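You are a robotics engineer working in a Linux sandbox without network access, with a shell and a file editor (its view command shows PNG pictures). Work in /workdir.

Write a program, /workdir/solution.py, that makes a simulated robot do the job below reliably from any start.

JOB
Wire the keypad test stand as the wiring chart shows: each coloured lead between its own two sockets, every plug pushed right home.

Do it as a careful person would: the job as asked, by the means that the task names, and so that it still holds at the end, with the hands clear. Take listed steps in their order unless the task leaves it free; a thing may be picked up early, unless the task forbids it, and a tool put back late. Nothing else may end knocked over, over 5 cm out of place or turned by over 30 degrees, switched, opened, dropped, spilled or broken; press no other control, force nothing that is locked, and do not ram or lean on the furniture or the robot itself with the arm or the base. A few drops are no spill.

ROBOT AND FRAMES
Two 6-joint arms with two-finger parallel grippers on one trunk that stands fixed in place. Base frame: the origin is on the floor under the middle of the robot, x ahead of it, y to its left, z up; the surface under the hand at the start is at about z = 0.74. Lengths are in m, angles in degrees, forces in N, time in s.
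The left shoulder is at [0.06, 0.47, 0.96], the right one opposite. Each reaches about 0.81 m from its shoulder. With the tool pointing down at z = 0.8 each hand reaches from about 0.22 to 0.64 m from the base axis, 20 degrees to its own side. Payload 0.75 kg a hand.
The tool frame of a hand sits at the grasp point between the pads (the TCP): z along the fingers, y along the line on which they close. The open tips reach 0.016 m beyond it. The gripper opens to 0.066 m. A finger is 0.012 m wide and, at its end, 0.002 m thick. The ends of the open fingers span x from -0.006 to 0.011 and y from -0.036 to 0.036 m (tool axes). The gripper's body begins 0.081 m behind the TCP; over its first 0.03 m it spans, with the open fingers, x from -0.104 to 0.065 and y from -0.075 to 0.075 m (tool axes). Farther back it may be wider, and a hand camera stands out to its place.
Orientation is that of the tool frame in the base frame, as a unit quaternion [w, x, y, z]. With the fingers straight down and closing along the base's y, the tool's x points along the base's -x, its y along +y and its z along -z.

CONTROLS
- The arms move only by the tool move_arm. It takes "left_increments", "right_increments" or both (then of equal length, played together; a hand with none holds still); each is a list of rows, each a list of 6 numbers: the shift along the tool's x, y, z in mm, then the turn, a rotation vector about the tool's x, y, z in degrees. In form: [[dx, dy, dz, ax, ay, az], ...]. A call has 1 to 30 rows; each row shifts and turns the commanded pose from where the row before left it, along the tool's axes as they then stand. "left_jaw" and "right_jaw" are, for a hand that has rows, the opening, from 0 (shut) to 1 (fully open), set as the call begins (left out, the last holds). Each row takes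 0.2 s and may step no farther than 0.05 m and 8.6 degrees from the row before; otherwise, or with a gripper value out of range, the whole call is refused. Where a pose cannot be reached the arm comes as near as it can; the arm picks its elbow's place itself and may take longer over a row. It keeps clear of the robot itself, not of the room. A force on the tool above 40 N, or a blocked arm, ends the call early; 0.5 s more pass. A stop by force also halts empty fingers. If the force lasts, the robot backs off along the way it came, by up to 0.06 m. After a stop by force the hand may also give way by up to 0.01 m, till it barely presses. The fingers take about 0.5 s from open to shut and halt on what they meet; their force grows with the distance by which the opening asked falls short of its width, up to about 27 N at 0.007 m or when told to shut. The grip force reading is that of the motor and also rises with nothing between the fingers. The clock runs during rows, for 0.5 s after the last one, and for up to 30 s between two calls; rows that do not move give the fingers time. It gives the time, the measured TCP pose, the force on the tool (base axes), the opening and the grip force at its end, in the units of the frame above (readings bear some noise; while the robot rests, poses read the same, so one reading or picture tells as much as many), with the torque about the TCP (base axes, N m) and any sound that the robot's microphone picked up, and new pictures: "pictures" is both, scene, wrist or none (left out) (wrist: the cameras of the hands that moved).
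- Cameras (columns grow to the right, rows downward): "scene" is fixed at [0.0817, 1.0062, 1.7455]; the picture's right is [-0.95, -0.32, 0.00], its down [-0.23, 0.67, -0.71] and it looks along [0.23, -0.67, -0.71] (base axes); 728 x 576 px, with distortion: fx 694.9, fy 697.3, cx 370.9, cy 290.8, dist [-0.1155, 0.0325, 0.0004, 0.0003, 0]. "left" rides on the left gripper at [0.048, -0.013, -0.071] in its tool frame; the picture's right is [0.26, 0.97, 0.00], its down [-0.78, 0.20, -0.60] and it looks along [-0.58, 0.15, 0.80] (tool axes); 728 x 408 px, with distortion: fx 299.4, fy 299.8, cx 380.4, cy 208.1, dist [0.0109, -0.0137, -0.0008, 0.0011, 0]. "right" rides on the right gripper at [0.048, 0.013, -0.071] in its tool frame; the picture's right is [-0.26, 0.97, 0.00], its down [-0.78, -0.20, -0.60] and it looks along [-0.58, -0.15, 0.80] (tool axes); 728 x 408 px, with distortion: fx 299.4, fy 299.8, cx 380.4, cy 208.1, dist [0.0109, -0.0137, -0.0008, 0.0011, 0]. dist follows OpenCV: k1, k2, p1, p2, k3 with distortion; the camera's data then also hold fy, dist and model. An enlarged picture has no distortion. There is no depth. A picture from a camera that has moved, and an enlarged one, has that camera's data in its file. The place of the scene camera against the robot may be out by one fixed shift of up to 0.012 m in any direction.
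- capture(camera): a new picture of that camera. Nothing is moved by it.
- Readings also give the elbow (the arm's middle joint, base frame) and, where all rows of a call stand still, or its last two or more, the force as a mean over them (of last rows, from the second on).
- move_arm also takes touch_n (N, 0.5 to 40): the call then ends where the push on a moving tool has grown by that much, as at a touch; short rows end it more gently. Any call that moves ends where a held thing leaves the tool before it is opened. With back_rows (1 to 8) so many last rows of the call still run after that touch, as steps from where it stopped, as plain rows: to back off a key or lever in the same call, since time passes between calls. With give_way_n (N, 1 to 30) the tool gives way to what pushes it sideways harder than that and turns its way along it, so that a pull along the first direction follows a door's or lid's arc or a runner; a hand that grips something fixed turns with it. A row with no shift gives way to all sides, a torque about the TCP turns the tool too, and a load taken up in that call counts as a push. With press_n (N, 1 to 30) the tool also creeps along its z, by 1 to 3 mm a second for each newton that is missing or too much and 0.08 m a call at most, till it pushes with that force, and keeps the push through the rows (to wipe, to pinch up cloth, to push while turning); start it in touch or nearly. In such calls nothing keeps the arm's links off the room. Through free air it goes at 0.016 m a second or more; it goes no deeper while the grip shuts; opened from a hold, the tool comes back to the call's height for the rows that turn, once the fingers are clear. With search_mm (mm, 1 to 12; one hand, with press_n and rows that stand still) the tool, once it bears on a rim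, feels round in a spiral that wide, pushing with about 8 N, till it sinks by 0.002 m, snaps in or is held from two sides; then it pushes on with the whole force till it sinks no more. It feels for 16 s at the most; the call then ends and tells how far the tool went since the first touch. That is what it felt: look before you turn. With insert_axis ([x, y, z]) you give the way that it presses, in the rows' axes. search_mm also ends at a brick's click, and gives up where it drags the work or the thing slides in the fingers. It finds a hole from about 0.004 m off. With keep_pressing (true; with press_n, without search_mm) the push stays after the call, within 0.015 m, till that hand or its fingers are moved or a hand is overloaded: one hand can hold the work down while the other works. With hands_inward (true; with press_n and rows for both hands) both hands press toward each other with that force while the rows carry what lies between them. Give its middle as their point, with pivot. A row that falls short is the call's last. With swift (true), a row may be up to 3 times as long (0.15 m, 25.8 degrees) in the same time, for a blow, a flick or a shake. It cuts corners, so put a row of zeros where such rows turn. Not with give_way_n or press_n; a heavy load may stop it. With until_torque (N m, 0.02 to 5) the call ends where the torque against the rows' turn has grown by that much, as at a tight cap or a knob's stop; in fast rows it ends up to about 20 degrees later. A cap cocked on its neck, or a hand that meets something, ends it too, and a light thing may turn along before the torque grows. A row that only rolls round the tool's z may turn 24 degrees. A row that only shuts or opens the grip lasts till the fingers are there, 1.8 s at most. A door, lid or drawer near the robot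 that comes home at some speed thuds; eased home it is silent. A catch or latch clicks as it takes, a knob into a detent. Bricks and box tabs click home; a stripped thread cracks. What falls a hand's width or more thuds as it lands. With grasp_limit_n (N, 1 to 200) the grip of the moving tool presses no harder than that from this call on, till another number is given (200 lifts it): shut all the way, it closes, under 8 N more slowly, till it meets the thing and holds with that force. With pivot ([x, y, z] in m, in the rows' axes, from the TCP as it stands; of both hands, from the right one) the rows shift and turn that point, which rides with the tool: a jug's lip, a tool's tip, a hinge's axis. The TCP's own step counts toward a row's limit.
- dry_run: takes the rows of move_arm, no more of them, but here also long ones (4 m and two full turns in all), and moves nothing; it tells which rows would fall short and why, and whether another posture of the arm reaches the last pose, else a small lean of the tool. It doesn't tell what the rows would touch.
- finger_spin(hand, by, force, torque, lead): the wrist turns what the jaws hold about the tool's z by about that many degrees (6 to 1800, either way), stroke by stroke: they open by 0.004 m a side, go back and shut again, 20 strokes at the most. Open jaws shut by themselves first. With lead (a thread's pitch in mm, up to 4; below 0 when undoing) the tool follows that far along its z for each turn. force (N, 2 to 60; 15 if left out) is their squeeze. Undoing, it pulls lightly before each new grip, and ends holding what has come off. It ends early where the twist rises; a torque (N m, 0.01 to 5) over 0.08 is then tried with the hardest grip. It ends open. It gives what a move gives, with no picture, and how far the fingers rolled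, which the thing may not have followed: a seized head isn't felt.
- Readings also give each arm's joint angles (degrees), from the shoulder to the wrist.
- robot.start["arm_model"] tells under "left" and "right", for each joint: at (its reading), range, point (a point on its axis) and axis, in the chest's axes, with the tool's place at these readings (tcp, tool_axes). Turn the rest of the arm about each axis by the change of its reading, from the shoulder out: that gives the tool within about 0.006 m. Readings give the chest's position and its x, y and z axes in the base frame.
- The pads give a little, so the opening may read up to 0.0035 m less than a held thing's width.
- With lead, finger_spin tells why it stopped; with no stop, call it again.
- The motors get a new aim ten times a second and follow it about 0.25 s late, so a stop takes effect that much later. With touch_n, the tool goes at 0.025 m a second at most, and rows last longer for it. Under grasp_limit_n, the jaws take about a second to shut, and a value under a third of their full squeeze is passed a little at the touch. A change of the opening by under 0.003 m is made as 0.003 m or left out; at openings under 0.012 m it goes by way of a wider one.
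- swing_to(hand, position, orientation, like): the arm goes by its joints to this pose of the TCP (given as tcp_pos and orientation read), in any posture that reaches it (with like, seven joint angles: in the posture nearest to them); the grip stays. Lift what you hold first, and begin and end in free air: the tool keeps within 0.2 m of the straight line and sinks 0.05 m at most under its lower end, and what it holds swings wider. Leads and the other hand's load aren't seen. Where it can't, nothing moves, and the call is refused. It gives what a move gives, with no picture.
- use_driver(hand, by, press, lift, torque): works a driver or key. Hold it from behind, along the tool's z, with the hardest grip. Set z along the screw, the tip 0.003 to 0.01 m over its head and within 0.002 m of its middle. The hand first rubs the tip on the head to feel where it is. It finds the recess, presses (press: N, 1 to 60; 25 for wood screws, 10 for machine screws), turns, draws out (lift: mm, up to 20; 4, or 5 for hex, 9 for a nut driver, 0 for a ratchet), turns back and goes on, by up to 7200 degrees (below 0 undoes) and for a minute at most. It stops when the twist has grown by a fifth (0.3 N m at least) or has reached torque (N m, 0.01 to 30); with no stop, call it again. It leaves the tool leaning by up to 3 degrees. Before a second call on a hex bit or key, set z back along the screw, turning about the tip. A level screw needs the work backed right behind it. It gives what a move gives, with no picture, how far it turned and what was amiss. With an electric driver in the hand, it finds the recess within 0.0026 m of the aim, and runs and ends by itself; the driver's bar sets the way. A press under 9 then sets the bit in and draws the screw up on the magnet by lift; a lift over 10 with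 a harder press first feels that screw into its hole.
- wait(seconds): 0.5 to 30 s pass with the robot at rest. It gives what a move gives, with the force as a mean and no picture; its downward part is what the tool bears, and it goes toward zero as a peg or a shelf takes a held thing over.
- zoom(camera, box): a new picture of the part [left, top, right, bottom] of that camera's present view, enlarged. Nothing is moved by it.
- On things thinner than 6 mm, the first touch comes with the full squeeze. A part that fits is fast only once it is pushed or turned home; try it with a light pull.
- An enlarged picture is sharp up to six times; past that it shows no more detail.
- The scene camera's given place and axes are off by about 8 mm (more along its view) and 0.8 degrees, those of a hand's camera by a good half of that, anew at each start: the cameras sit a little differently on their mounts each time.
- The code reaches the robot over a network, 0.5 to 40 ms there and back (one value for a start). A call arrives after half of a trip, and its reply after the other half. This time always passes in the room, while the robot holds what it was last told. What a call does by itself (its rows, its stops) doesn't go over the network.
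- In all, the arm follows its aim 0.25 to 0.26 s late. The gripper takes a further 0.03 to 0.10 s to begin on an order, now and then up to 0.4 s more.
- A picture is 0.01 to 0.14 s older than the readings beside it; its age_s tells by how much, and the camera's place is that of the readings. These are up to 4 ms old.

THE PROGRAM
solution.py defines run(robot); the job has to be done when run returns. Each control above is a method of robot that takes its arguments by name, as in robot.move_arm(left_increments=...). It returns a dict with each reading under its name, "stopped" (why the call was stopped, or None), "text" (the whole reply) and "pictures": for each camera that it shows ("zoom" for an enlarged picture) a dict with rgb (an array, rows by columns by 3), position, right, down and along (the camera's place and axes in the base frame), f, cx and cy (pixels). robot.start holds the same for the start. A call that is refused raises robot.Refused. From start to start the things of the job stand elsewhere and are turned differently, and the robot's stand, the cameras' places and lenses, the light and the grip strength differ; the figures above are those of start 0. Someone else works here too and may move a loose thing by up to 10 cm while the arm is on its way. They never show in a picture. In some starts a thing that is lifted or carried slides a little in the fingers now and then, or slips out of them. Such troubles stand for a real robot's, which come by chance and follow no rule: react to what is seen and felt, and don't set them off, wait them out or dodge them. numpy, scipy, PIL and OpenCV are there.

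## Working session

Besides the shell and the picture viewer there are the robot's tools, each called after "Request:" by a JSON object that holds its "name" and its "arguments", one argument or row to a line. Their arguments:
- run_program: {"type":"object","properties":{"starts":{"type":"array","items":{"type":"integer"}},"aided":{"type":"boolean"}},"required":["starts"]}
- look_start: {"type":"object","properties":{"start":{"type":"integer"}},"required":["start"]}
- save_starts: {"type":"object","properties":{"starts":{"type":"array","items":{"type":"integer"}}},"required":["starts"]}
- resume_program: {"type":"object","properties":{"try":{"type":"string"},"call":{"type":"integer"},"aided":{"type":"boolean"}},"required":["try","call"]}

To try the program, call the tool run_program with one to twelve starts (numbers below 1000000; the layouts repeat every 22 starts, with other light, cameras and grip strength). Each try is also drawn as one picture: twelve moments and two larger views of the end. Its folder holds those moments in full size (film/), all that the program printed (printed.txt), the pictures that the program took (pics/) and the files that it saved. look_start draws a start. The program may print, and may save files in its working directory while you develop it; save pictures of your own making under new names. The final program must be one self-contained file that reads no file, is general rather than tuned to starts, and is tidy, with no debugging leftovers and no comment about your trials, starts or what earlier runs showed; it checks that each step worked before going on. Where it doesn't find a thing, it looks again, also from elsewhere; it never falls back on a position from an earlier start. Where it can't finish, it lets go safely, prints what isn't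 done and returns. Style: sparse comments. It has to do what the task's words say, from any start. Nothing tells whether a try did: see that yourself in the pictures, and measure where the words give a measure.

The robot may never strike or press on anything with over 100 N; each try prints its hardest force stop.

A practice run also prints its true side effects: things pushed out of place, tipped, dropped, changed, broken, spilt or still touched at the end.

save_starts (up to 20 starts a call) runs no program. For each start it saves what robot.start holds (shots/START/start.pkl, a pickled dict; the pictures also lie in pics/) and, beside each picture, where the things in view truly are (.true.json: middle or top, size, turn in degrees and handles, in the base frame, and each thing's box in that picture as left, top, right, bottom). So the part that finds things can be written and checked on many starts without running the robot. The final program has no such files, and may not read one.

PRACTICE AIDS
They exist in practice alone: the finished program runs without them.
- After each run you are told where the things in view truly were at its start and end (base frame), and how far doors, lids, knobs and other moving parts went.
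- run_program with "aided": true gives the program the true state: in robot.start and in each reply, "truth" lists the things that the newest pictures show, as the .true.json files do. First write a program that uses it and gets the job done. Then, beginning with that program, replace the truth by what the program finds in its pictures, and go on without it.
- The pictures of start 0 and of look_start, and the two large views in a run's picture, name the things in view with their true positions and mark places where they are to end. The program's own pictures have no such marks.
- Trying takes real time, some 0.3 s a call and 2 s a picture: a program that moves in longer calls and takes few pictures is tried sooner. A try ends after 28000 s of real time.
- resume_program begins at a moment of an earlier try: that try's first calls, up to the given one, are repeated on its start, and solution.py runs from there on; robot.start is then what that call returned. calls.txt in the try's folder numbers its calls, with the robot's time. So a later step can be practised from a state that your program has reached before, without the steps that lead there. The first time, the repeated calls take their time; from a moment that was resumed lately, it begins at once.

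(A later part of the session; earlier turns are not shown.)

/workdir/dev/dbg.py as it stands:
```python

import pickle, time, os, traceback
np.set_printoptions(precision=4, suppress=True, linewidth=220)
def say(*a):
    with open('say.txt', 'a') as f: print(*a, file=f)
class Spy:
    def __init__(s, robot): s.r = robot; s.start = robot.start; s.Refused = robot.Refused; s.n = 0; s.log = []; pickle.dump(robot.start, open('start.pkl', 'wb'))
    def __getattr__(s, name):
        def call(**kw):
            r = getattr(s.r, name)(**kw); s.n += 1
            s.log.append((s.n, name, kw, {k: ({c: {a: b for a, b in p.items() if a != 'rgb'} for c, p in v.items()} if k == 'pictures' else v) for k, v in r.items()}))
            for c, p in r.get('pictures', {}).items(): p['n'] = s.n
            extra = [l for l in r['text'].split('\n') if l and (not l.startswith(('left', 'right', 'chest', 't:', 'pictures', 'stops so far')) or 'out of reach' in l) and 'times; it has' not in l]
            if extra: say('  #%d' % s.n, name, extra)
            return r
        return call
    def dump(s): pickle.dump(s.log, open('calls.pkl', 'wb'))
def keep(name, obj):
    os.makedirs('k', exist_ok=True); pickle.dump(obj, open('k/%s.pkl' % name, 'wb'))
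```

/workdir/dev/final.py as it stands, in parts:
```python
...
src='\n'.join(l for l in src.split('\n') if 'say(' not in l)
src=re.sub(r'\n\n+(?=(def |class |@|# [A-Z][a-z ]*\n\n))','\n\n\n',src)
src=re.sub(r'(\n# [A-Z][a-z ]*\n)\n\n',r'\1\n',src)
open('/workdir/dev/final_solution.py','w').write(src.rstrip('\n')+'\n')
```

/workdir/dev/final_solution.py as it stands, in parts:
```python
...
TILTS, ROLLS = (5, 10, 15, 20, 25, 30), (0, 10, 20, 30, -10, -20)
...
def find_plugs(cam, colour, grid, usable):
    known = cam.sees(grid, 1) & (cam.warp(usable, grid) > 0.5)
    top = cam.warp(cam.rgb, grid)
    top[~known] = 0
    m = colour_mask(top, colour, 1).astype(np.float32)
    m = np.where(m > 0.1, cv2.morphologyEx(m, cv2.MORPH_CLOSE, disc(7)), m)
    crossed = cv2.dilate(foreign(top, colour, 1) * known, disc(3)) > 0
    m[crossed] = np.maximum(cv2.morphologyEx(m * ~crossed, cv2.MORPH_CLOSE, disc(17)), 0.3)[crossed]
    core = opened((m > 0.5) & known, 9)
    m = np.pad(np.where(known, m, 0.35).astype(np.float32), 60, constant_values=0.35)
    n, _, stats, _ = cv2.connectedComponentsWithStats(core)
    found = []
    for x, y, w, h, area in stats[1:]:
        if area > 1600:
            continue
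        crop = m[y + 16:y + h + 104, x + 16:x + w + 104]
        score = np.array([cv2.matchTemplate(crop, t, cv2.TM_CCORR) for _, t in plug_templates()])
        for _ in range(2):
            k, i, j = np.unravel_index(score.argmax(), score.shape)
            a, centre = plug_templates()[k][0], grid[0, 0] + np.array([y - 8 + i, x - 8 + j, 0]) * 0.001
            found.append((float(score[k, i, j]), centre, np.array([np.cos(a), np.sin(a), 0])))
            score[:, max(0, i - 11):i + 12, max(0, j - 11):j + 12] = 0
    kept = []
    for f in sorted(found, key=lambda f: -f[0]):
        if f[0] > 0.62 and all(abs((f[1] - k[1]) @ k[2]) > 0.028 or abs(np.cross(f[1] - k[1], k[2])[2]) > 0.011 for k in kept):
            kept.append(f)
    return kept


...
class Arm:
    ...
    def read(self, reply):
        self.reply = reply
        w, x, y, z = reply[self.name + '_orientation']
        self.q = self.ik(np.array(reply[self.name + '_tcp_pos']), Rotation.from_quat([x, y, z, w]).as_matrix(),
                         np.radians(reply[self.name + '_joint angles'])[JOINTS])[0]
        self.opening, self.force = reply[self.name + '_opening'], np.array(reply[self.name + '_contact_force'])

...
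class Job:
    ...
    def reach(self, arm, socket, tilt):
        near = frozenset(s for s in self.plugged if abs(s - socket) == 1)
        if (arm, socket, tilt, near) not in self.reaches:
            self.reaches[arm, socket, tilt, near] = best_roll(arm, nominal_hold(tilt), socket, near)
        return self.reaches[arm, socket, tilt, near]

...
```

```bash
cd /workdir && sed -n 900,1280p dev/final_solution.py
```

```text
def peephole(arm, held, socket, pose):
    """The pose near this one from which the camera sees the socket past the fingers and the plug."""
    cam, free = arm.in_hand(), arm.unhidden(arm.lens).astype(np.uint8)
    cv2.fillConvexPoly(free, silhouette(cam, *held, BODY_R, BODY_L), 0)
    offsets = np.array([[0, y, z] for y in range(-14, 15) for z in range(9)]) * 0.001
    room = sample(cv2.distanceTransform(free, cv2.DIST_L2, 5), cam.px((SOCKETS[socket] - pose[0] - offsets) @ pose[1]))
    return shifted(pose, offsets[np.argmax(np.minimum(np.nan_to_num(room), 22) - 500 * np.linalg.norm(offsets, axis=1))])


def dragged(origin, socket):
    away = (origin - SOCKETS[socket]) * [1, 1, 0]
    far = np.linalg.norm(away)
    return origin if far < 0.26 else np.r_[min(away[0], -0.06), SOCKET_Y[socket] + away[1] * 0.26 / far, BODY_R]


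def trail(stretch, targets, plug):
    """Where a plug gets to when its cord is drawn to each of the targets, and whether it scrapes the stand."""
    scrapes = 0
    for part in np.linspace(0, 1, 20):
        hand = stretch.point + (targets - stretch.point) * part
        plug = hand + unit(plug - hand) * np.minimum(np.linalg.norm(plug - hand, axis=1, keepdims=True), stretch.back)
        scrapes += (plug[:, 0] > -0.005) & (abs(plug[:, 1]) < 0.262)
    return plug, scrapes / 20


class Job:
    def __init__(self, robot):
        self.stand = np.array([0.5, 0.07, TABLE_Z, 0])
        self.arms = [Arm(robot, name, self.stand) for name in ('left', 'right')]
        self.out, self.blinkered, self.holding = set(self.arms), set(), None
        self.views, self.wiring, self.reaches = [], {}, {}
        self.lying, self.false, self.under, self.caught = {colour: [] for colour in COLOURS}, [], set(), set()
        self.plugged, self.firm, self.home = set(), set(), set()
        self.attempts, self.tries, self.tows, self.troubles = Counter(), Counter(), Counter(), {}

    def use(self, arm):
        for other in [a for a in self.arms if a in self.out and a is not arm]:
            other.forget()
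            other.move((np.array([0.28, 0.38 * other.side, 1.0]) - self.stand[:3], tool_axes()), step=0.048)
        self.out = {arm}
        return arm

    # Finding the stand, the chart and the plugs

    def refit(self):
        """Fits the stand's place and the arms' joint offsets to all views of the sockets so far."""
        def errors(x):
            self.stand[:] = x[:4]
            for arm, offset in zip(self.arms, x[4:].reshape(2, 6)):
                arm.offset = offset.copy()
            e = [[(x[2] - TABLE_Z) / 0.003, x[3] / 3], (x[4:].reshape(2, 6) / np.radians([0.5, 0.5, 0.5, 2.5, 2.5, 2.5])).ravel()]
            for arm, q, seen, angle in self.views:
                cam = arm.camera(q=q)
                e += [(cam.p - seen.p) / 0.0015, rotation_vector(cam.R @ seen.R.T) / angle]
            return np.concatenate(e)
        for arm in self.arms:
            arm.forget()
        x = np.concatenate([self.stand] + [arm.offset for arm in self.arms])
        for _ in range(12):
            J, e = approx_fprime(x, errors, 1e-6), errors(x)
            weight = (1 + (e / 2) ** 2) ** -0.25
            step = np.linalg.lstsq(J * weight[:, None], e * weight, rcond=None)[0]
            x = x - step
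            if abs(J @ step).max() < 0.05:
                break
        errors(x)

    def socket_view(self, arm, pose):
        arm.forget()
        pic = arm.move(pose, jaw=0, step=0.048, rest=2, look=True)
        found = find_sockets(arm.camera(pic))
        if len(found) < 7:
            return False
        cam, error = pose_from_sockets(arm.camera(pic), found)
        if error > 2:
            return False
        ids = sorted(found)
        zooms = [arm.zoom(SOCKETS[group], 22, cam) for group in (ids[:len(ids) // 2], ids[len(ids) // 2:])]
        cam, count = fit_rings(cam, [(z, arm.unhidden(z)) for z in zooms], ids, SOCKETS[ids].mean(0), [0.01] * 3 + [0.1] * 3)
        if count < 150:
            return False
        self.views.append((arm, arm.q, cam, 0.007))
        self.refit()
        return True

    def calibrate(self, arm):
        s = self.use(arm).side
        for y, z, opening in ((0.13, 0.24, 0.04), (0.05, 0.3, 0.034), (0.2, 0.3, 0.046)):
            arm.move(([-0.1, s * y, z], tool_axes(-14 * s, 45)), jaw=opening, step=0.048)
            if arm.calibrate_mount(arm.picture([215, 80, 535, 260])):
                break
        else:
            raise Failed('the %s camera could not be calibrated' % arm.name)
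        if abs(arm.mount_p[1]) > 0.019:
            self.blinkered.add(arm)
        agreeing = 0
        for x, y, z, yaw, tilt in SOCKET_VIEWS:
            pose = [x, s * y, z], tool_axes(-s * yaw, tilt)
            if strain(arm, *pose) < np.inf and self.socket_view(arm, pose):
                agreeing = sum(a is arm and np.linalg.norm(a.camera(q=q).p - cam.p) < 0.008 for a, q, cam, _ in self.views)
                if agreeing >= 2:
                    return
        if not agreeing:
            raise Failed('the sockets were not found')

    def read_wiring(self, arm):
        for x, y, z, tilt in ((-0.13, 0.06, 0.4, 46), (-0.08, 0.0, 0.38, 44), (-0.1, 0.12, 0.36, 52)):
            self.use(arm).move(([x, arm.side * y, z], tool_axes(-10 * arm.side, tilt)), jaw=0, step=0.048)
            wiring = read_chart(arm.camera(arm.zoom([[0.25, 0.3, 0.21], [0.25, -0.32, 0.21]], 10)))
            if wiring:
                return wiring
        raise Failed('the wiring chart could not be read')

    def table_mask(self, arm, cam):
        usable = arm.unhidden(cam.pic)
        for lo, hi in STAND_BOXES + [plug_box(s) for s in self.plugged]:
            points = np.array([*product(np.linspace(lo[0], hi[0], 4), np.linspace(lo[1], hi[1], 13), (max(lo[2], 0), hi[2]))])
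            ahead = points[(points - cam.p) @ cam.R[:, 2] > 0.03]
            if len(ahead):
                cv2.fillConvexPoly(usable, cv2.convexHull(cam.px(ahead).round().astype(np.int32)), 0)
        return usable

    def plugs_in(self, arm, pic, colour, centre, reach):
        cam = arm.camera(pic)
        usable = self.table_mask(arm, cam)
        x, y = centre[:2]
        grid = table_grid(max(x - reach, -0.32), min(x + reach, 0.2), max(y - reach, -0.49), y + reach)
        found = [f for f in find_plugs(cam, colour, grid, usable) if -0.44 < f[1][1] < 0.5 and on_table(cam, usable, *f[1:])]
        return [(score, c + axis * BODY_L / 2, axis) for score, c, axis in found
                if score > 0.75 and all(np.linalg.norm(c - f) > 0.02 for k, f in self.false if k == colour)]

    def look_down(self, centre, arm=None):
        def options():
            for a in [arm] if arm else self.arms:
                for tilt in (0, -15, 12, 24):
                    R = tool_axes(0, tilt)
                    pose = np.r_[centre[:2], 0] - R @ [-0.075, 0, 0.2], R
                    yield min(strain(a, *pose), 50 - tilt) + (tilt + 15) / 20 + 2 * (a not in self.out), a, pose
        _, arm, pose = min(options(), key=lambda o: o[0])
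        self.use(arm).forget()
        return arm, arm.move(pose, jaw=0.066, step=0.048, rest=1, look=True)

    def overview(self, centre, colours, arm=None):
        arm, pic = self.look_down(centre, arm)
        return {colour: self.plugs_in(arm, pic, colour, centre, 0.26) for colour in colours}

    def survey(self, arm, places):
        for y in places:
            for colour, found in self.overview(np.array([-0.08, y]), COLOURS, arm).items():
                self.lying[colour] = distinct(self.lying[colour] + found)[:2]

    def find_crossings(self):
        bends = {c: np.mean([origin - axis * 0.13 for _, origin, axis in plugs], 0) for c, plugs in self.lying.items() if plugs}
        for a, b in combinations(bends, 2):
            if (abs(bends[a] - bends[b]) < [0.15, 0.11, 1]).all():
                arm, pic = self.look_down([max(bends[a][0], bends[b][0]) - 0.015, (bends[a][1] + bends[b][1]) / 2])
                lower = lower_lead(pic['rgb'], self.table_mask(arm, arm.camera(pic)), (a, b))
                if lower:
                    self.under.add((lower, a if lower == b else b))

    def open_sockets(self, colour):
        return [s for s in sorted(self.wiring) if self.wiring[s] == colour and s not in self.plugged]

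    def other_plugs(self, colour):
        return [plug for c in COLOURS if c != colour and self.open_sockets(c) for plug in self.lying[c]]

    def search(self, colour):
        wanted = len(self.open_sockets(colour))
        known = [origin - axis * BODY_L / 2 for _, origin, axis in self.lying[colour]]
        last = np.mean(known, 0)[:2] if known else np.array([-0.08, SOCKET_Y[self.open_sockets(colour)].mean()])
        elsewhere = sorted((p for p in SWEEP if np.linalg.norm(p - last) > 0.04), key=lambda p: np.linalg.norm(p - last))
        found = []
        for k, place in enumerate([last] + elsewhere):
            found = distinct(self.overview(place, [colour])[colour] + found)[:wanted]
            sure = sum(f[0] > 0.95 for f in found)
            if sure == wanted or (sure and k >= 2) or (found and k >= 4):
                break
        self.lying[colour] = found
        return found

    def follow(self, colour, origin, axis):
        arm, pic = self.look_down(origin - axis * 0.075)
        found = self.plugs_in(arm, pic, colour, origin, 0.06)
        _, origin, axis = min(found, key=lambda f: np.linalg.norm(f[1] - origin), default=(0, origin, axis))
        cam = arm.camera(pic)
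        usable = self.table_mask(arm, cam)
        return origin, trace_cord(cam, usable, colour, origin, axis), cam, foreign(cam.rgb, colour, 1.1) * usable

    def pinned(self, colour, origin, axis, socket):
        """Whether the cord runs under a finished lead that it would drag along to this socket."""
        ys = origin[1] - axis[1] * np.array([0, 0.14])
        for other in COLOURS:
            ends = SOCKET_Y[[s for s in self.plugged if self.wiring[s] == other]]
            far = len(ends) == 2 and abs(ends - SOCKET_Y[socket]).min() > 0.1
            if far and ys.min() < ends.max() + 0.04 and ys.max() > ends.min() - 0.04:
                _, cord, cam, _ = self.follow(colour, origin, axis)
                mask = opened(colour_mask(cam.rgb, other, 0.4) > 0.9, 2)
                if last_cover(cam, cord, mask) > BODY_L + 0.012:
                    return True
        return False

    # Choosing

    def reach(self, arm, socket, tilt):
        near = frozenset(s for s in self.plugged if abs(s - socket) == 1)
        if (arm, socket, tilt, near) not in self.reaches:
            self.reaches[arm, socket, tilt, near] = best_roll(arm, nominal_hold(tilt), socket, near)
        return self.reaches[arm, socket, tilt, near]

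    def ways(self, origin, axis, socket):
        out = []
        for arm in self.arms:
            for tilt in TILTS:
                cost = pick_cost(arm, origin, axis, tilt, self.plugged) + 0.5 * self.attempts[socket, arm, tilt]
                if cost < np.inf:
                    out += [(cost + self.reach(arm, socket, tilt)[0], arm, tilt, True), (cost + DETOUR, arm, tilt, False)]
        return sorted(out, key=lambda w: w[0])

    def stranded(self, colour, plugs):
        """The plug that no hand can take, or that its mate would drag against the stand's corner."""
        for _, origin, axis in sorted(plugs, key=lambda f: abs(f[1][1])):
            beside = len(plugs) == 2 and origin[0] > 0 and abs(origin[1]) < 0.33
            if beside or not self.ways(origin, axis, self.open_sockets(colour)[0]):
                return origin, axis
        return None

    def anchors(self, colour):
        return [SOCKETS[s] - FORWARD * 0.045 for s in self.plugged if self.wiring[s] == colour]

    def pinches(self, cord, cam, others, cover):
        for stretch in cord[3:28:2]:
            if stretch.shown and stretch.point[0] > -0.24:
                way = 1 if stretch.axis[0] > -0.2 else -1
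                crowd = covered(cam, others, stretch.point, stretch.axis, (-0.008, 0.009), 0.015, UP)
                for arm, tilt in product(self.arms, (8, 20)):
                    cost = pick_cost(arm, *pinch(stretch.point, way * stretch.axis, tilt), self.plugged)
                    cost = 0.5 * cost + 0.02 * tilt + 0.3 * (arm not in self.out)
                    if cost < np.inf:
                        yield cost + 15 * crowd + 10 * stretch.back + 6 * (stretch.back < cover + 0.015), stretch, way, arm, tilt

    def tow_plans(self, colour, origin, cord, cam, others):
        cover, lengths = last_cover(cam, cord, others), (0.05, 0.08, 0.11, 0.14, 0.18, 0.22)
        pulls = np.array([turn('z', angle) @ FORWARD * far for far in lengths for angle in range(60, 301, 15)])
        for first, stretch, way, arm, tilt in sorted(self.pinches(cord, cam, others, cover), key=lambda p: p[0])[:4]:
            targets, need, plans = stretch.point + pulls, max(0.05, (cover + 0.02) * (stretch.back > cover)), []
            for target, end, scrapes in zip(targets, *trail(stretch, targets, origin * [1, 1, 0] + UP * CORD_R)):
                slack = all(np.linalg.norm(target - a) < 0.3 - stretch.back for a in self.anchors(colour))
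                if slack and PLATFORM[0] + 0.035 - self.stand[0] < target[0] < -0.08:
                    axis = unit(end - target)
                    cost = (8 * covered(cam, others, end, axis, (-0.01, 0.04), 0.02, UP)
                            + 40 * max(0, need - np.linalg.norm(end - origin)) + 6 * scrapes + 40 * max(0, end[0] + 0.06)
                            + (heading(axis) / 70) ** 2 + 3 * np.linalg.norm(target - stretch.point))
                    plans.append((first + cost, target, end + UP * (BODY_R - CORD_R), axis))
            for cost, target, end, axis in sorted(plans, key=lambda p: p[0])[:8]:
                after = min([w[0] for w in self.ways(end, axis, self.open_sockets(colour)[0])] + [12])
                cost += 0.3 * after + 0.3 * pick_cost(arm, *pinch(target, way * axis, tilt), self.plugged)
                if cost < np.inf:
                    last = grip_pose(*pinch(target, way * axis, tilt))
                    yield cost, arm, stretch.point, way * stretch.axis, tilt, last, (1, end, axis)

    def tangle(self, plugs, k, socket, sockets):
        other = plugs[1 - k][1]
        end = dragged(other, socket)
        buried = np.linalg.norm(end - other) > 0.02 and any(abs(SOCKET_Y[s] - end[1]) < 0.05 for s in self.plugged)
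        passes = (SOCKET_Y[socket] - other[1]) * (1 - 2 * k) < 0.01
        return 3 * buried + 2 * passes + 1.5 * (socket != sockets[k])

    def choose(self, colour, plugs):
        sockets, options = self.open_sockets(colour), []
        left = frame(unit(sum(f[2] for f in plugs) + FORWARD * 0.1))[:, 1]
        plugs = sorted(plugs, key=lambda f: -f[1] @ left)
        for k, (score, origin, axis) in enumerate(plugs):
            for socket in sockets:
                extra = 5 * np.linalg.norm(origin - SOCKETS[socket]) + 5 * max(0, 1.15 - score)
                extra += self.tangle(plugs, k, socket, sockets) if len(plugs) == 2 else 0
                for cost, *way in self.ways(origin, axis, socket)[:1]:
                    options.append((0.3 * cost + extra, origin, axis, socket, *way))
        return min(options, key=lambda o: o[0])[1:]

    def next_colour(self):
        def cost(colour):
            ys = SOCKET_Y[[s for s in self.wiring if self.wiring[s] == colour]]
            covers = sum(np.clip((0.045 - abs(o[1] - ys).min()) / 0.02, 0, 1) + 0.6 * (ys.min() - 0.02 < o[1] < ys.max() + 0.02)
                         for _, o, _ in self.other_plugs(colour))
            hidden = sum(score < 1.1 for score, _, _ in self.lying[colour])
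            buried = any(lower == colour and self.open_sockets(upper) for lower, upper in self.under)
            return 6 * buried + covers + 0.4 * hidden + 0.8 * (self.arms[int(ys.mean() + self.stand[1] < 0.03)] not in self.out)
        todo = [c for c in COLOURS if self.open_sockets(c) and self.tries[c] < 12]
        return min(todo, key=lambda c: (self.tries[c] // 4, len(self.open_sockets(c)), cost(c)), default=None)

    # Handling a plug

    def hover(self, arm, colour, origin, axis, tilt):
        self.use(arm)
        for first in (True, False, False, False):
            pose = grip_pose(origin, axis, tilt)
            pic = arm.move(*[backed(pose, d) for d in (0.1, HOVER)[not first:]], jaw=0.04, step=0.04, rest=1, look=True)
            found = self.plugs_in(arm, pic, colour, origin, 0.075)
            _, seen, along = min(found, key=lambda f: np.linalg.norm(f[1] - origin) - 0.1 * f[0], default=(0, origin, axis))
            if np.linalg.norm(seen - along * BODY_L / 2 - origin + axis * BODY_L / 2) < 0.022:
                zoom = arm.zoom([seen + along * (PIN_L + 0.004), seen - along * (BODY_L + 0.018)], 26)
                cam, usable = arm.camera(zoom), arm.unhidden(zoom)
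                fit = fit_plug(cam, colour, guesses(seen, along, LYING), [0.004, 0.004, 0.002, 0.1, 0.012], usable)
                if fit.count < 45 or fit.share < 0.5:
                    self.false.append((colour, seen - along * BODY_L / 2))
                    break
                if np.linalg.norm(fit.origin - origin) < 0.02 and fit.axis @ axis > 0.92:
                    return fit.origin, fit.axis, cam, clutter(cam, usable, colour, fit.origin, fit.axis)
                seen, along = fit.origin, fit.axis
            origin, axis = np.r_[seen[:2], BODY_R], unit(along * [1, 1, 0])
            if pick_cost(arm, origin, axis, tilt, self.plugged) == np.inf:
                self.lying[colour] = [(1, origin, axis)]
                if not self.ways(origin, axis, self.open_sockets(colour)[0]):
                    self.caught.add(colour)
                break
        raise Failed('the %s plug does not lie as it was seen' % colour)

    def entry(self, origin, axis, tilt, cam, mask):
        """Where along the plug, and how wide open, the fingers come down beside it without taking in another cord."""
        pose, grip = grip_pose(origin, axis, tilt), grip_offset(tilt)

        def crowd(back, opening):
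            return covered(cam, mask, origin, axis, (back - 0.007, back + 0.008), opening / 2 + 0.003, -pose[1][:, 2])

        def cost(way):
            ahead, opening = way
            room = min(clearance(*backed(shifted(pose, axis * ahead), d), opening, self.plugged) for d in (0, 0.016))
            return (crowd(grip - ahead, opening) + 0.2 * crowd(grip, opening) + 0.03 * crowding(room + 0.003)
                    + max(3.5 * ahead, -5 * ahead) + (OPENING - opening) * 8)
        ahead, opening = min(product(np.arange(-4, 6) * 0.007, (OPENING, 0.021)), key=cost)
        return ahead, opening, crowd(grip - ahead, opening) > 0.14

    def grip(self, arm, pose, opening, entry=None):
        if entry:
            arm.creep(backed(entry, 0.035), backed(entry, 0.016), jaw=opening, step=0.012, rest=0)
            arm.creep(backed(entry, 0.0015), backed(pose, 0.0015), step=0.006, rest=0)
        else:
            arm.creep(backed(pose, 0.016), jaw=opening, step=0.012, rest=0)
        arm.creep(backed(pose, -0.0007), step=0.006, rest=0)
        if (arm.pose()[0] - pose[0])[2] > 0.001 and arm.force[2] < 4:
            arm.creep(backed(pose, -0.001), rest=0)
        arm.send(STILL, jaw=0)

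    def pick(self, arm, colour, origin, axis, tilt, may_tow):
        """Returns how the plug is held and the way up from the table, or nothing where it had better be towed first."""
        origin, axis, cam, mask = self.hover(arm, colour, origin, axis, tilt)
        pose, level = grip_pose(origin, axis, tilt), unit(axis * [1, 1, 0])
        ahead, opening, crowded = self.entry(origin, axis, tilt, cam, mask)
        if (crowded and may_tow) or clearance(*pose, 0.022, self.plugged) < -0.001:
            return self.tow(colour, origin, level), None
        self.grip(arm, pose, opening, shifted(pose, level * ahead) if ahead else None)
        if not 0.009 < arm.opening < 0.0142:
            raise Failed('the %s plug was missed' % colour)
        here, self.holding = arm.pose(), (colour, tilt)
        under = covered(cam, mask, origin, axis, (-PIN_L, grip_offset(tilt)), BODY_R, -pose[1][:, 2]) > 0.1 and ahead <= 0
        way = [here, shifted(here, UP * 0.005 - level * 0.03 if under else [-0.008, 0, 0.014])]
        way.append(shifted(way[-1], [-0.008, 0, CARRY_Z - 0.02]))
        if way[-1][0][0] > -0.075:
            way.append((np.r_[-0.085, way[-1][0][1:]], here[1]))
        origin, axis = in_tool(here, origin, axis)
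        return (origin * [1, 0, 1], unit(axis * [1, 0, 1])), way

    def tow(self, colour, origin, axis):
        """Draws a plug into the open by its cord."""
        self.caught.discard(colour)
        self.tows[colour] += 1
        self.tries[colour] += self.tows[colour] > 2
        origin, *view = self.follow(colour, origin, axis)
        plan = min(self.tow_plans(colour, origin, *view), key=lambda p: p[0], default=None)
        if not plan:
            self.false.append((colour, origin - axis * BODY_L / 2))
            raise Failed('the %s cord cannot be taken' % colour)
        _, arm, point, along, tilt, end, plug = plan
        pose = grip_pose(*pinch(point, along, tilt))
        pic = self.use(arm).move(backed(pose, 0.1), backed(pose, HOVER), jaw=0.04, rest=1, look=True)
        point = centre_on_cord(arm.camera(pic), arm.unhidden(pic), colour, point, along)
        if point is None:
            raise Failed('the %s cord does not lie as it was seen' % colour)
        pose = grip_pose(*pinch(point, along, tilt))
```

```bash
cd /workdir && sed -n 1280,1620p dev/final_solution.py
```

```text
        pose = grip_pose(*pinch(point, along, tilt))
        for deeper in (0, 0.0025, 0.005):
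            self.grip(arm, shifted(pose, -UP * deeper), 0.018)
            if arm.opening > 0.0006 or arm.force[2] > 8:
                break
        if not 0.0006 < arm.opening < 0.007:
            raise Failed('the %s cord was missed' % colour)
        self.lying[colour] = [plug] + [f for f in self.lying[colour] if np.linalg.norm(f[1] - origin) > 0.03][:1]
        arm.move(shifted(arm.pose(), UP * 0.04), shifted(end, UP * 0.04), step=0.02)
        self.lower(arm, end)

    def carry(self, arm, *poses):
        arm.move(*poses, step=0.024)
        self.check_hold(arm)

    def check_hold(self, arm):
        if arm.opening < 0.008:
            self.holding = None
            raise Failed('the plug slipped out')

    def let_go(self, arm):
        p, R = backed(arm.pose(), 0.045)
        self.holding = None
        arm.move((p, R), (np.r_[p[:2], max(p[2], 0.11)], R), jaw=max(arm.opening, 0.024), wait=2, step=0.025)

    def lower(self, arm, pose):
        arm.move(shifted(pose, UP * 0.016), step=0.02)
        arm.creep(shifted(pose, UP * 0.003), step=0.006, rest=0)
        self.let_go(arm)

    def put_back(self, arm, way):
        """Goes back the way it came, which also undoes a loop that was caught on the way."""
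        p, R = arm.pose()
        clear = [(p - FORWARD * 0.015, R), (np.r_[p[0] - 0.03, p[1], max(p[2], CARRY_Z + 0.02)], R)]
        self.carry(arm, *(clear if p[0] > -0.07 and abs(p[1]) < 0.26 else []), *way[:1:-1])
        self.lower(arm, way[0])

    def set_down(self, arm, socket, way):
        (colour, tilt), start = self.holding, arm.pose()[0]
        others = [o - a * k for _, o, a in self.other_plugs(colour) for k in (0, 0.04, 0.09)]
        others += [SOCKETS[s] - FORWARD * k for s in self.plugged for k in (0.05, 0.09, 0.13)]

        def cost(spot):
            crowd = sum(max(0, 0.045 - np.linalg.norm((spot - FORWARD * 0.018 - o)[:2])) for o in others) * 60
            taut = sum(max(0, np.linalg.norm(spot - FORWARD * 0.04 - a) - 0.22) for a in self.anchors(colour)) * 300
            direct = min([w[0] for w in self.ways(spot, FORWARD, socket) if w[3]] + [20 + 30 * abs(spot[1] - SOCKET_Y[socket])])
            posture = min(pick_cost(arm, spot, FORWARD, tilt, self.plugged), 100)
            return crowd + taut + direct + posture + 3 * np.linalg.norm(spot - start)
        low, high = sorted((start[1], SOCKET_Y[socket]))
        spot = min(np.array([*product((-0.08, -0.12, -0.16), np.arange(low - 0.06, high + 0.07, 0.03), [BODY_R])]), key=cost)
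        pose = grip_pose(spot, FORWARD, tilt)
        self.carry(arm, *way, shifted(pose, UP * (CARRY_Z - 0.01)))
        self.lying[colour] = [(1, spot, FORWARD)]
        self.lower(arm, pose)

    def held_plug(self, arm, zoom, colour, held):
        self.check_hold(arm)
        cam, usable = arm.in_hand(zoom), arm.unhidden(zoom)
        fit = fit_plug(cam, colour, guesses(*held, HELD), [0.004, 0.0007, 0.003, 0.025, 0.12], usable)
        if fit.count < 35 or fit.share < 0.5:
            raise Failed('the %s plug sits badly in the fingers' % colour)
        if draped(cam, usable, colour, fit.origin, fit.axis):
            raise Failed('another cord hangs on the %s plug' % colour)
        return fit.origin, fit.axis

    def sight(self, arm, socket, held, pic=None):
        p, R = arm.pose()
        zoom = arm.zoom([p + R @ (held[0] - held[1] * (BODY_L + 0.012)), SOCKETS[socket] + [0, 0, 0.008]], 24)
        cam, views = arm.camera(zoom), [(zoom, arm.unhidden(zoom))]
        shift, score = socket_shift(cam, socket, 0.01 if pic else 0.003)
        sigma = [0.004 if pic else 0.001, 0.003, 0.003] + [0.008] * 3
        cam, count = fit_rings(cam.at(cam.R, cam.p - shift), views, [socket], SOCKETS[socket], sigma)
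        if score < (0.4 if pic else 0.3) or count < 35:
            return zoom, False
        if pic:
            which = [s for s in range(11) if abs(SOCKET_Y[s] - SOCKET_Y[socket]) < 0.16]
            cam = fit_rings(cam, views + [(pic, arm.unhidden(pic))], which, SOCKETS[socket], [0.002] * 3 + [0.008] * 3)[0]
            self.views.append((arm, arm.q, cam, 0.015))
        arm.stands_at(cam)
        return zoom, True

    def rehearse(self, arm, socket, tilt):
        """Measures the hand's error at a socket beforehand, for a camera that cannot see between the closed fingers."""
        held = nominal_hold(tilt)
        pose = socket_pose(held, socket, self.reach(arm, socket, tilt)[1], -0.012)
        self.use(arm).forget()
        arm.move(backed(pose, 0.08), backed(pose, 0.02), jaw=0.032)
        seen = self.sight(arm, socket, held, arm.creep(backed(pose, 0.008), look=True))[1]
        error = arm.shift, arm.twist
        arm.forget()
        arm.move(backed(pose, 0.08))
        return error if seen else None

    def tip(self, arm, held, socket):
        p, R = arm.pose()
        tip = p + R @ (held[0] + held[1] * PIN_L) - SOCKETS[socket]
        return tip

    def stroke(self, arm, held, pose, lag, force, aside, twist=0):
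        """Aims so far beyond the pose that the soft joints deliver this force along the socket's axis."""
        to_base, q = turn('z', self.stand[3]) @ arm.twist.T, arm.joints(*pose, arm.q)[0]
        _, R, J = arm.fk(q + arm.offset)
        wrench = np.r_[to_base @ np.r_[force, aside], np.cross(R @ held[0], to_base @ FORWARD * force) + UP * twist]
        arm.shove(q + lag + J.T @ wrench / STIFFNESS)

    def push_home(self, arm, held, socket, roll, lag, strokes=STROKES):
        """Pushes harder and harder until the plug snaps in, and then once more."""
        trim, arm.heard = np.array([0, -2.]), ''
        tip = self.tip(arm, held, socket)
        for force, y, z in strokes:
            snapped, on_rim = 'snap' in arm.heard, tip[0] < 0.003 and force > (10 if arm.force[0] < -12 else 15)
            if on_rim or tip[0] > PIN_L + 0.005 or abs(tip[1:]).max() > 0.006:
                break
            aside = np.clip(-1500 * tip[1:], -3, 3) + [y, z]
            pose = socket_pose(held, socket, roll, min(tip[0], PIN_L) + 0.002)
            self.stroke(arm, held, pose, lag, force, aside + trim, -0.09 * y)
            if not arm.reply['stopped']:
                trim = np.clip(trim + 0.6 * (arm.force[1:] + aside - [1.5 * arm.side, 0]), -8, 8)
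            tip = self.tip(arm, held, socket)
            if snapped:
                break
        depth = min(tip[0], PIN_L)
        self.stroke(arm, held, socket_pose(held, socket, roll, depth), lag, 0, [0, 0])
        if 'snap' in arm.heard and depth > 0.006:
            self.firm.add(socket)
        return depth

    def pull_out(self, arm, held, socket, roll, lag, tilt):
        arm.heard = ''
        for force in (8, 14, 19, 23, 26):
            self.stroke(arm, held, socket_pose(held, socket, roll, 0.006), lag, -force, [0, 0])
            if self.tip(arm, held, socket)[0] < 0:
                self.check_hold(arm)
                self.plugged.discard(socket)
                self.holding = self.wiring[socket], tilt
                clear = socket_pose(held, socket, roll, -0.045)
                self.set_down(arm, socket, [clear, shifted(clear, UP * 0.03)])
                return self.caught.add(self.wiring[socket])
        self.stroke(arm, held, socket_pose(held, socket, roll, PIN_L), lag, 0, [0, 0])
        self.let_go(arm)

    def bring(self, arm, way, pose):
        arrival = [shifted(pose, [-0.008, 0, 0.035]), pose]
        self.carry(arm, *way, *arrival)
        for height in (0.1, 0.14, None):
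            p, R = arm.pose()
            behind = (p - pose[0]) * [0, 1, 0]
            if abs(behind[1]) < 0.013:
                return
            if not height:
                raise Failed('the lead is caught')
            # A loop that hangs on the plug slides off its tail once the plug is ahead of the loop's sockets.
            slack = unit(behind) * 0.07
            detour = [slack + [-0.02, 0, 0.04], slack + [0, 0, height], slack + [0.07, 0, height],
                      [0.07, 0, height] - slack / 3, [0, 0, height]]
            self.carry(arm, *[shifted(pose, by) for by in detour], *arrival)

    def insert(self, arm, colour, socket, held, way, rehearsed):
        roll, misses = best_roll(arm, held, socket, self.plugged)[1], 0

        def at(depth):
            return shifted(socket_pose(held, socket, roll, depth), AIMS[misses])
        self.bring(arm, way, at(-0.032))
        arm.shift, arm.twist = rehearsed or (arm.shift, arm.twist)
        for aside in (0, 0, 0.004, -0.004, 0, 0.007):
            pic = arm.creep(shifted(peephole(arm, held, socket, at(-0.021)), [0, aside, 0]), look=True)
            zoom, seen = self.sight(arm, socket, held, pic)
            held = self.held_plug(arm, zoom, colour, held)
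            if socket_cost(arm, held, socket, roll, self.plugged) == np.inf:
                cost, roll = best_roll(arm, held, socket, self.plugged)
                if cost == np.inf:
                    raise Failed('the %s plug cannot be put in as it is held' % colour)
                arm.move(at(-0.032), step=0.008)
            elif seen or rehearsed:
                arm.creep(at(-0.009))
                held = self.held_plug(arm, self.sight(arm, socket, held)[0], colour, held)
                for depth in (-0.004, -0.0025, -0.002, -0.0016, -0.0012):
                    arm.creep(at(depth), step=0.004, rest=0)
                    off = abs(self.tip(arm, held, socket) - AIMS[misses])[1:].max()
                    if off < 0.0007 and depth > -0.003:
                        break
                if off > 0.005:
                    raise Failed('the %s plug is held back from its socket' % colour)
                lag = arm.aim - arm.q
                arm.creep(at(0.0035), step=0.003, rest=0)
                if self.push_home(arm, held, socket, roll, lag) > 0.006:
                    self.plugged.add(socket)
                    self.let_go(arm)
                    return self.refit()
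                misses = (misses + 1) % len(AIMS)
                self.carry(arm, shifted(at(-0.012), [0, 0, 0.003]), shifted(at(-0.032), [0, 0, 0.004]))
        self.blinkered.add(arm)
        raise Failed('the %s plug would not go into its socket' % colour)

    def wire(self, colour):
        plugs = self.search(colour)
        if not plugs:
            self.false = []
            for socket in self.open_sockets(colour):
                self.make_sure(socket)
            raise Failed('no loose %s plug was found' % colour)
        if plug := self.stranded(colour, plugs):
            return self.tow(colour, *plug)
        origin, axis, socket, arm, tilt, direct = self.choose(colour, plugs)
        may_tow = self.tows[colour] < 4 or (self.tows[colour] + self.tries[colour]) % 3 > 0
        if may_tow and (colour in self.caught or self.pinned(colour, origin, axis, socket)):
            return self.tow(colour, origin, axis)
        rehearsed = self.rehearse(arm, socket, tilt) if direct and arm in self.blinkered else None
        held, way = self.pick(arm, colour, origin, axis, tilt, may_tow)
        if not held:
            return
        self.attempts[socket, arm, tilt] += 1
        self.lying[colour] = [(score, dragged(o, socket), a) for score, o, a in plugs if o is not origin]
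        self.false = []
        try:
            if not direct:
                self.tries[colour] += 1
                return self.set_down(arm, socket, way[1:])
            self.insert(arm, colour, socket, held, way[1:], rehearsed)
        except Failed:
            if self.holding:
                self.caught.add(colour)
                self.lying[colour] = plugs
                self.put_back(arm, way)
            raise
        self.tows[colour] = 0
        if socket not in self.firm:
            self.make_sure(socket)

    # Checking

    def make_sure(self, socket):
        """Looks at the plug in this socket and pushes it again until no gap is left. Returns whether it is home."""
        colour = self.wiring[socket]
        ways = [(self.reach(a, socket, t)[0] + ((t - 17) / 15) ** 2 + (a not in self.out), a, t) for a in self.arms for t in TILTS]
        pushes = 0
        for cost, arm, tilt in sorted(ways, key=lambda w: w[0])[:5]:
            if cost == np.inf:
                break
            held, roll = nominal_hold(tilt), self.reach(arm, socket, tilt)[1]
            pose = socket_pose(held, socket, roll, PIN_L)
            self.use(arm).forget()
            far = np.linalg.norm(arm.pose()[0] - backed(pose, HOVER)[0]) > 0.12
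            arm.move(*[backed(pose, d) for d in (0.09, HOVER)[not far:]], jaw=0.04, rest=1)
            zoom = arm.zoom(SOCKETS[socket] + [[0.005, 0, 0.008], [-0.055, 0, 0]], 24)
            cam, usable = arm.camera(zoom), arm.unhidden(zoom)
            fit = fit_plug(cam, colour, guesses(SOCKETS[socket], FORWARD, SEATED), [0.004, 0.004, 0.002, 0.04, 0.02], usable)
            gap, contrast = plug_gap(cam, usable, fit.origin, fit.axis)
            if fit.count < 40 or fit.share < 0.45:
                if socket_shift(cam, socket, 0.006)[1] > 0.6:
                    self.plugged.discard(socket)
                    self.firm.discard(socket)
                    return False
                continue
            self.plugged.add(socket)
            gap, sharp = max(gap, 0) if contrast > 0.15 else 0, contrast > 0.15 and fit.share > 0.8
            if socket in self.firm and gap < (0.0007 if sharp else 0.003):
                return True
            arm.shift = SOCKETS[socket] - FORWARD * gap - fit.origin
            pose = socket_pose(held, socket, roll, PIN_L - gap)
            arm.creep(backed(pose, 0.016), jaw=0.024, step=0.012, rest=0)
            arm.creep(pose, step=0.006, rest=0)
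            lag = arm.aim - arm.q
            arm.send(STILL, jaw=0)
            if 0.009 < arm.opening < 0.0142:
                if pushes >= 2 and socket not in self.firm and gap > 0.0013:
                    self.tries[colour] += 1
                    return self.pull_out(arm, held, socket, roll, lag, tilt)
                light = socket in self.firm and not pushes and gap < 0.002
                self.firm.discard(socket)
                self.push_home(arm, held, socket, roll, lag, STROKES[1:5] if light else STROKES)
                if gap < (0.002 if light else 0.0013) and contrast > 0.15:
                    self.firm.add(socket)
                pushes += 1
            self.let_go(arm)
        return False

    def wire_all(self):
        while colour := self.next_colour():
            self.attempt(self.wire, colour)

    def attempt(self, step, what):
        try:
            return step(what)
        except (Failed, ValueError, cv2.error) as trouble:
            colour = self.wiring.get(what, what)
            self.tries[colour] += 1
            self.troubles[colour] = trouble
            self.get_clear()

    def get_clear(self):
        for arm in self.out:
            p, R = arm.pose()
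            if self.holding and p[0] < -0.06:
                with suppress(Failed):
                    arm.move((np.r_[p[:2], 0.03], R), step=0.01)
            for _ in range(2):
                with suppress(Failed):
                    self.let_go(arm)
                    break

    def work(self):
        left, right = self.arms
        self.calibrate(right)
        self.survey(right, (-0.05, -0.19, -0.33))
        self.calibrate(left)
        self.wiring = self.read_wiring(left)
        self.survey(left, (0.38, 0.23, 0.09))
        self.find_crossings()
        for _ in range(3):
            self.wire_all()
            self.home = {s for s in sorted(self.plugged, reverse=right in self.out) if self.attempt(self.make_sure, s)}
            if self.home == set(self.wiring):
                return

    def report(self):
        if not self.wiring:
            print('Not done: no lead has been wired.')
        for socket in sorted(set(self.wiring) - self.home):
            colour = self.wiring[socket]
            why = self.troubles.get(colour, 'it could not be confirmed')
            print('Not done: the %s plug for socket %d from the left is not home (%s).' % (colour, socket + 1, why))


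def run(robot):
    job = Job(robot)
    try:
        job.work()
    except Exception as trouble:
        print('Stopped early:', trouble)
        job.get_clear()
    with suppress(Failed):
        job.use(None)
    job.report()
```

```bash
cd /workdir && diff dev/main.py dev/v7t/main.py; cat dev/vis.py dev/arm.py dev/plan.py dev/dbg.py dev/main.py | cmp - solution.py && echo same; ls -la dev/*.py solution.py dev/v7t; ls runs/033_start64; cat tmp/eq.py; awk 'length>130' dev/final_solution.py
```

```text
72c72
<         if abs(arm.mount_p[1]) > 0.019:
---
>         if abs(arm.mount_p[1]) > 0.0:
96,99c96,97
<             points = np.array([*product(np.linspace(lo[0], hi[0], 4), np.linspace(lo[1], hi[1], 13), (max(lo[2], 0), hi[2]))])
<             ahead = points[(points - cam.p) @ cam.R[:, 2] > 0.03]
<             if len(ahead):
<                 cv2.fillConvexPoly(usable, cv2.convexHull(cam.px(ahead).round().astype(np.int32)), 0)
---
>             corners = np.array([[x, y, max(z, 0)] for x in (lo[0], hi[0]) for y in (lo[1], hi[1]) for z in (lo[2], hi[2])])
>             cv2.fillConvexPoly(usable, cv2.convexHull(np.clip(cam.px(corners), -9000, 9000).round().astype(np.int32)), 0)
554,555c552
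<                     off = abs(self.tip(arm, held, socket) - AIMS[misses])[1:].max()
<                     if off < 0.0007 and depth > -0.003:
---
>                     if abs(self.tip(arm, held, socket) - AIMS[misses])[1:].max() < 0.0007 and depth > -0.003:
557,558d553
<                 if off > 0.005:
<                     raise Failed('the %s plug is held back from its socket' % colour)
581c576
<         may_tow = self.tows[colour] < 4 or (self.tows[colour] + self.tries[colour]) % 3 > 0
---
>         may_tow = self.tows[colour] < 2 or (self.tows[colour] + self.tries[colour]) % 3 > 0
same
-rw-r--r-- 1 agent agent 12044 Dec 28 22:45 dev/arm.py
-rw-r--r-- 1 agent agent  4573 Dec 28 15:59 dev/base.py
-rw-r--r-- 1 agent agent  1140 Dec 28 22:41 dev/dbg.py
-rw-r--r-- 1 agent agent   360 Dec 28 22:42 dev/final.py
-rw-r--r-- 1 agent agent 79225 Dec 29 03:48 dev/final_solution.py
-rw-r--r-- 1 agent agent 39841 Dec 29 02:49 dev/main.py
-rw-r--r-- 1 agent agent  7140 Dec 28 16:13 dev/main1.py
-rw-r--r-- 1 agent agent  4505 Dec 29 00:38 dev/plan.py
-rw-r--r-- 1 agent agent  5907 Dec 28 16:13 dev/probe_old.py
-rw-r--r-- 1 agent agent   929 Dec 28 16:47 dev/t.py
-rw-r--r-- 1 agent agent  1738 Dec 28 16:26 dev/test2.py
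-rw-r--r-- 1 agent agent  1534 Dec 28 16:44 dev/test2head.py
-rw-r--r-- 1 agent agent 26701 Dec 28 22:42 dev/vis.py
-rw-r--r-- 1 agent agent 84231 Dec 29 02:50 solution.py

dev/v7t:
total 100
drwxr-xr-x  2 agent agent  4096 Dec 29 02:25 .
drwxr-xr-x 12 agent agent  4096 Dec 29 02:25 ..
-rw-r--r--  1 agent agent 12044 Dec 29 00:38 arm.py
-rw-r--r--  1 agent agent  1140 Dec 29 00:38 dbg.py
-rw-r--r--  1 agent agent 39615 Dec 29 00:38 main.py
-rw-r--r--  1 agent agent  4505 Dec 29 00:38 plan.py
-rw-r--r--  1 agent agent 26701 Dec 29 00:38 vis.py
calls.pkl
calls.txt
film
film.png
pics
printed.txt
say.txt
solution.py
start.pkl
import sys; sys.path.insert(0,'/workdir/tmp')
from rp import *
import time
def go(ver,run):
    if ver=='final':
        g={}; exec(compile(open('/workdir/dev/final_solution.py').read(),'final','exec'),g)
    else: g=loadv(ver)
    r=Replay(run); r.dump=lambda:None; sent=[]; said=[]
    g['say']=lambda *a: said.append(' '.join(map(str,a)))
    class W:
        start=r.start; Refused=r.Refused; n=0
        def dump(s): pass
        def __getattr__(s,name):
            def call(**kw): sent.append((name,kw)); return getattr(r,name)(**kw)
            return call
    t=time.time()
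    try: g['Job'](W()).work()
    except Done: pass
    return sent,said,time.time()-t
if __name__=='__main__':
    A,B=sys.argv[1:3]
    for run in sys.argv[3:]:
        a,sa,ta=go(A,run); b,sb,tb=go(B,run); worst=0
        for (n1,k1),(n2,k2) in zip(a,b):
            assert n1==n2 and k1.keys()==k2.keys()
            for k in k1:
                if not isinstance(k1[k],str): worst=max(worst,abs(np.array(k1[k])-np.array(k2[k])).max() if np.shape(k1[k])==np.shape(k2[k]) else 999)
        print(run,len(a),len(b),'worst',worst,'t',round(ta),round(tb)); print('\n'.join([l[:200] for l in sa if l.startswith('refit')][:5])); print([l[:60] for l in sa if l.startswith(('TROUB','RESY','PUSHED'))][:8])
        ways = [(self.reach(a, socket, t)[0] + ((t - 17) / 15) ** 2 + (a not in self.out), a, t) for a in self.arms for t in TILTS]
```

```bash
cd /workdir && mkdir -p dev/v7 && cp dev/{vis,arm,plan,dbg,main}.py dev/v7/ && python - <<'E'
import re
p='/workdir/dev/main.py'; s=open(p).read()
old="        ways = [(self.reach(a, socket, t)[0] + ((t - 17) / 15) ** 2 + (a not in self.out), a, t) for a in self.arms for t in TILTS]\n"
new="        ways = [(self.reach(a, socket, t)[0] + ((t - 17) / 15) ** 2 + (a not in self.out), a, t)\n                for a, t in product(self.arms, TILTS)]\n"
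assert old in s; open(p,'w').write(s.replace(old,new))
p='/workdir/dev/vis.py'; s=open(p).read()
old="    n, _, stats, _ = cv2.connectedComponentsWithStats(core)\n"
assert old in s; open(p,'w').write(s.replace(old,"    stats = cv2.connectedComponentsWithStats(core)[2]\n"))
p='/workdir/dev/final.py'; s=open(p).read()
s=s.replace("open('/workdir/dev/final_solution.py'","src=re.sub(r'\\n( +)(\\w+) = (.*)\\n\\1return \\2\\n',r'\\n\\1return \\3\\n',src)\nopen('/workdir/dev/final_solution.py'")
open(p,'w').write(s)
E
cp dev/final_solution.py tmp/prev_final.py; python dev/final.py; diff tmp/prev_final.py dev/final_solution.py; cat dev/dbg.py; cat tmp/rp.py | head -60
python - <<'E'
import ast,collections
src=open('/workdir/dev/final_solution.py').read(); t=ast.parse(src)
loads=collections.Counter(n.id for n in ast.walk(t) if isinstance(n,ast.Name) and isinstance(n.ctx,ast.Load))
attrs=collections.Counter(n.attr for n in ast.walk(t) if isinstance(n,ast.Attribute) and isinstance(n.ctx,ast.Load))
for n in ast.walk(t):
    if isinstance(n,ast.FunctionDef):
        if not loads[n.name] and not attrs[n.name]: print('unused def',n.name)
        st={m.id for m in ast.walk(n) if isinstance(m,ast.Name) and isinstance(m.ctx,ast.Store)}|{a.arg for a in n.args.args}
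        ld={m.id for m in ast.walk(n) if isinstance(m,ast.Name) and isinstance(m.ctx,ast.Load)}
        u=st-ld-{'_','self'}
        if u: print(n.name,u)
    if isinstance(n,ast.Attribute) and isinstance(n.ctx,ast.Store) and not attrs[n.attr]: print('attr',n.attr)
for n in t.body:
    if isinstance(n,ast.Assign):
        for m in ast.walk(n.targets[0]):
            if isinstance(m,ast.Name) and not loads[m.id]: print('const',m.id)
    if isinstance(n,(ast.Import,ast.ImportFrom)):
        for a in n.names:
            if not loads[a.asname or a.name]: print('import',a.name)
E
```

```text
382c382
<     n, _, stats, _ = cv2.connectedComponentsWithStats(core)
---
>     stats = cv2.connectedComponentsWithStats(core)[2]
752,753c752
<         pic = self.send(rows + STILL * rest, **options)
<         return pic
---
>         return self.send(rows + STILL * rest, **options)
1375,1376c1374
<         tip = p + R @ (held[0] + held[1] * PIN_L) - SOCKETS[socket]
<         return tip
---
>         return p + R @ (held[0] + held[1] * PIN_L) - SOCKETS[socket]
1514c1512,1513
<         ways = [(self.reach(a, socket, t)[0] + ((t - 17) / 15) ** 2 + (a not in self.out), a, t) for a in self.arms for t in TILTS]
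---
>         ways = [(self.reach(a, socket, t)[0] + ((t - 17) / 15) ** 2 + (a not in self.out), a, t)
>                 for a, t in product(self.arms, TILTS)]

import pickle, time, os, traceback
np.set_printoptions(precision=4, suppress=True, linewidth=220)
def say(*a):
    with open('say.txt', 'a') as f: print(*a, file=f)
class Spy:
    def __init__(s, robot): s.r = robot; s.start = robot.start; s.Refused = robot.Refused; s.n = 0; s.log = []; pickle.dump(robot.start, open('start.pkl', 'wb'))
    def __getattr__(s, name):
        def call(**kw):
            r = getattr(s.r, name)(**kw); s.n += 1
            s.log.append((s.n, name, kw, {k: ({c: {a: b for a, b in p.items() if a != 'rgb'} for c, p in v.items()} if k == 'pictures' else v) for k, v in r.items()}))
            for c, p in r.get('pictures', {}).items(): p['n'] = s.n
            extra = [l for l in r['text'].split('\n') if l and (not l.startswith(('left', 'right', 'chest', 't:', 'pictures', 'stops so far')) or 'out of reach' in l) and 'times; it has' not in l]
            if extra: say('  #%d' % s.n, name, extra)
            return r
        return call
    def dump(s): pickle.dump(s.log, open('calls.pkl', 'wb'))
def keep(name, obj):
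    os.makedirs('k', exist_ok=True); pickle.dump(obj, open('k/%s.pkl' % name, 'wb'))

# replay a run with the code version that made it; collects hooks
import sys; sys.path.insert(0,'/workdir/tmp')
from lib import *
def loadv(ver):
    g={}
    d='/workdir/dev/'+(ver+'/' if ver else '')
    src=''.join(open(d+f).read() for f in ('vis.py','arm.py','plan.py','dbg.py','main.py'))
    exec(compile(src,'lib','exec'),g); g['say']=lambda *a:None
    return g
def collect(run,ver):
    g=loadv(ver); r=Replay(run); r.dump=lambda:None; out=[]
    def wrap(name):
        f=g[name]
        def w(cam,*a,**k):
            res=f(cam,*a,**k)
            pic={x:v for x,v in cam.pic.items() if x!='rgb'}
            out.append(dict(fn=name,n=r.n,pic=pic,R=cam.R,p=cam.p,args=[x for x in a if not callable(x) and getattr(x,'size',0)<100 and not isinstance(x,list)],res=(tuple(res) if name=='fit_plug' else res) if name!='fit_rings' else (res[0] and (res[0].R,res[0].p),res[1]),
              arms=[(x.name,x.q.copy(),x.opening,x.mount_R,x.mount_p,x.pose()) for x in job.out],stand=job.stand.copy(),plugged=set(job.plugged),
              grid=(a[1][0,0],a[1][-1,-1]) if name=='find_plugs' else None))
            return res
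        g[name]=w
    for n in ('fit_plug','find_plugs','fit_rings'): wrap(n)
    job=g['Job'](r)
    try: job.work()
    except Done: pass
    except Exception as e: print(e)
    pickle.dump(out,open(f'/workdir/runs/{run}/hooks.pkl','wb')); print(run,len(out),r.n)
if __name__=='__main__':
    for run in sys.argv[2:]: collect(run,sys.argv[1])
unused def __init__
unused def __init__
unused def __init__
bring {'R'}
```

```bash
cd /workdir && grep -n -A3 "for height in (0.1, 0.14, None)" dev/main.py
```

```text
518:        for height in (0.1, 0.14, None):
519-            p, R = arm.pose()
520-            behind = (p - pose[0]) * [0, 1, 0]
521-            if abs(behind[1]) < 0.013:
```

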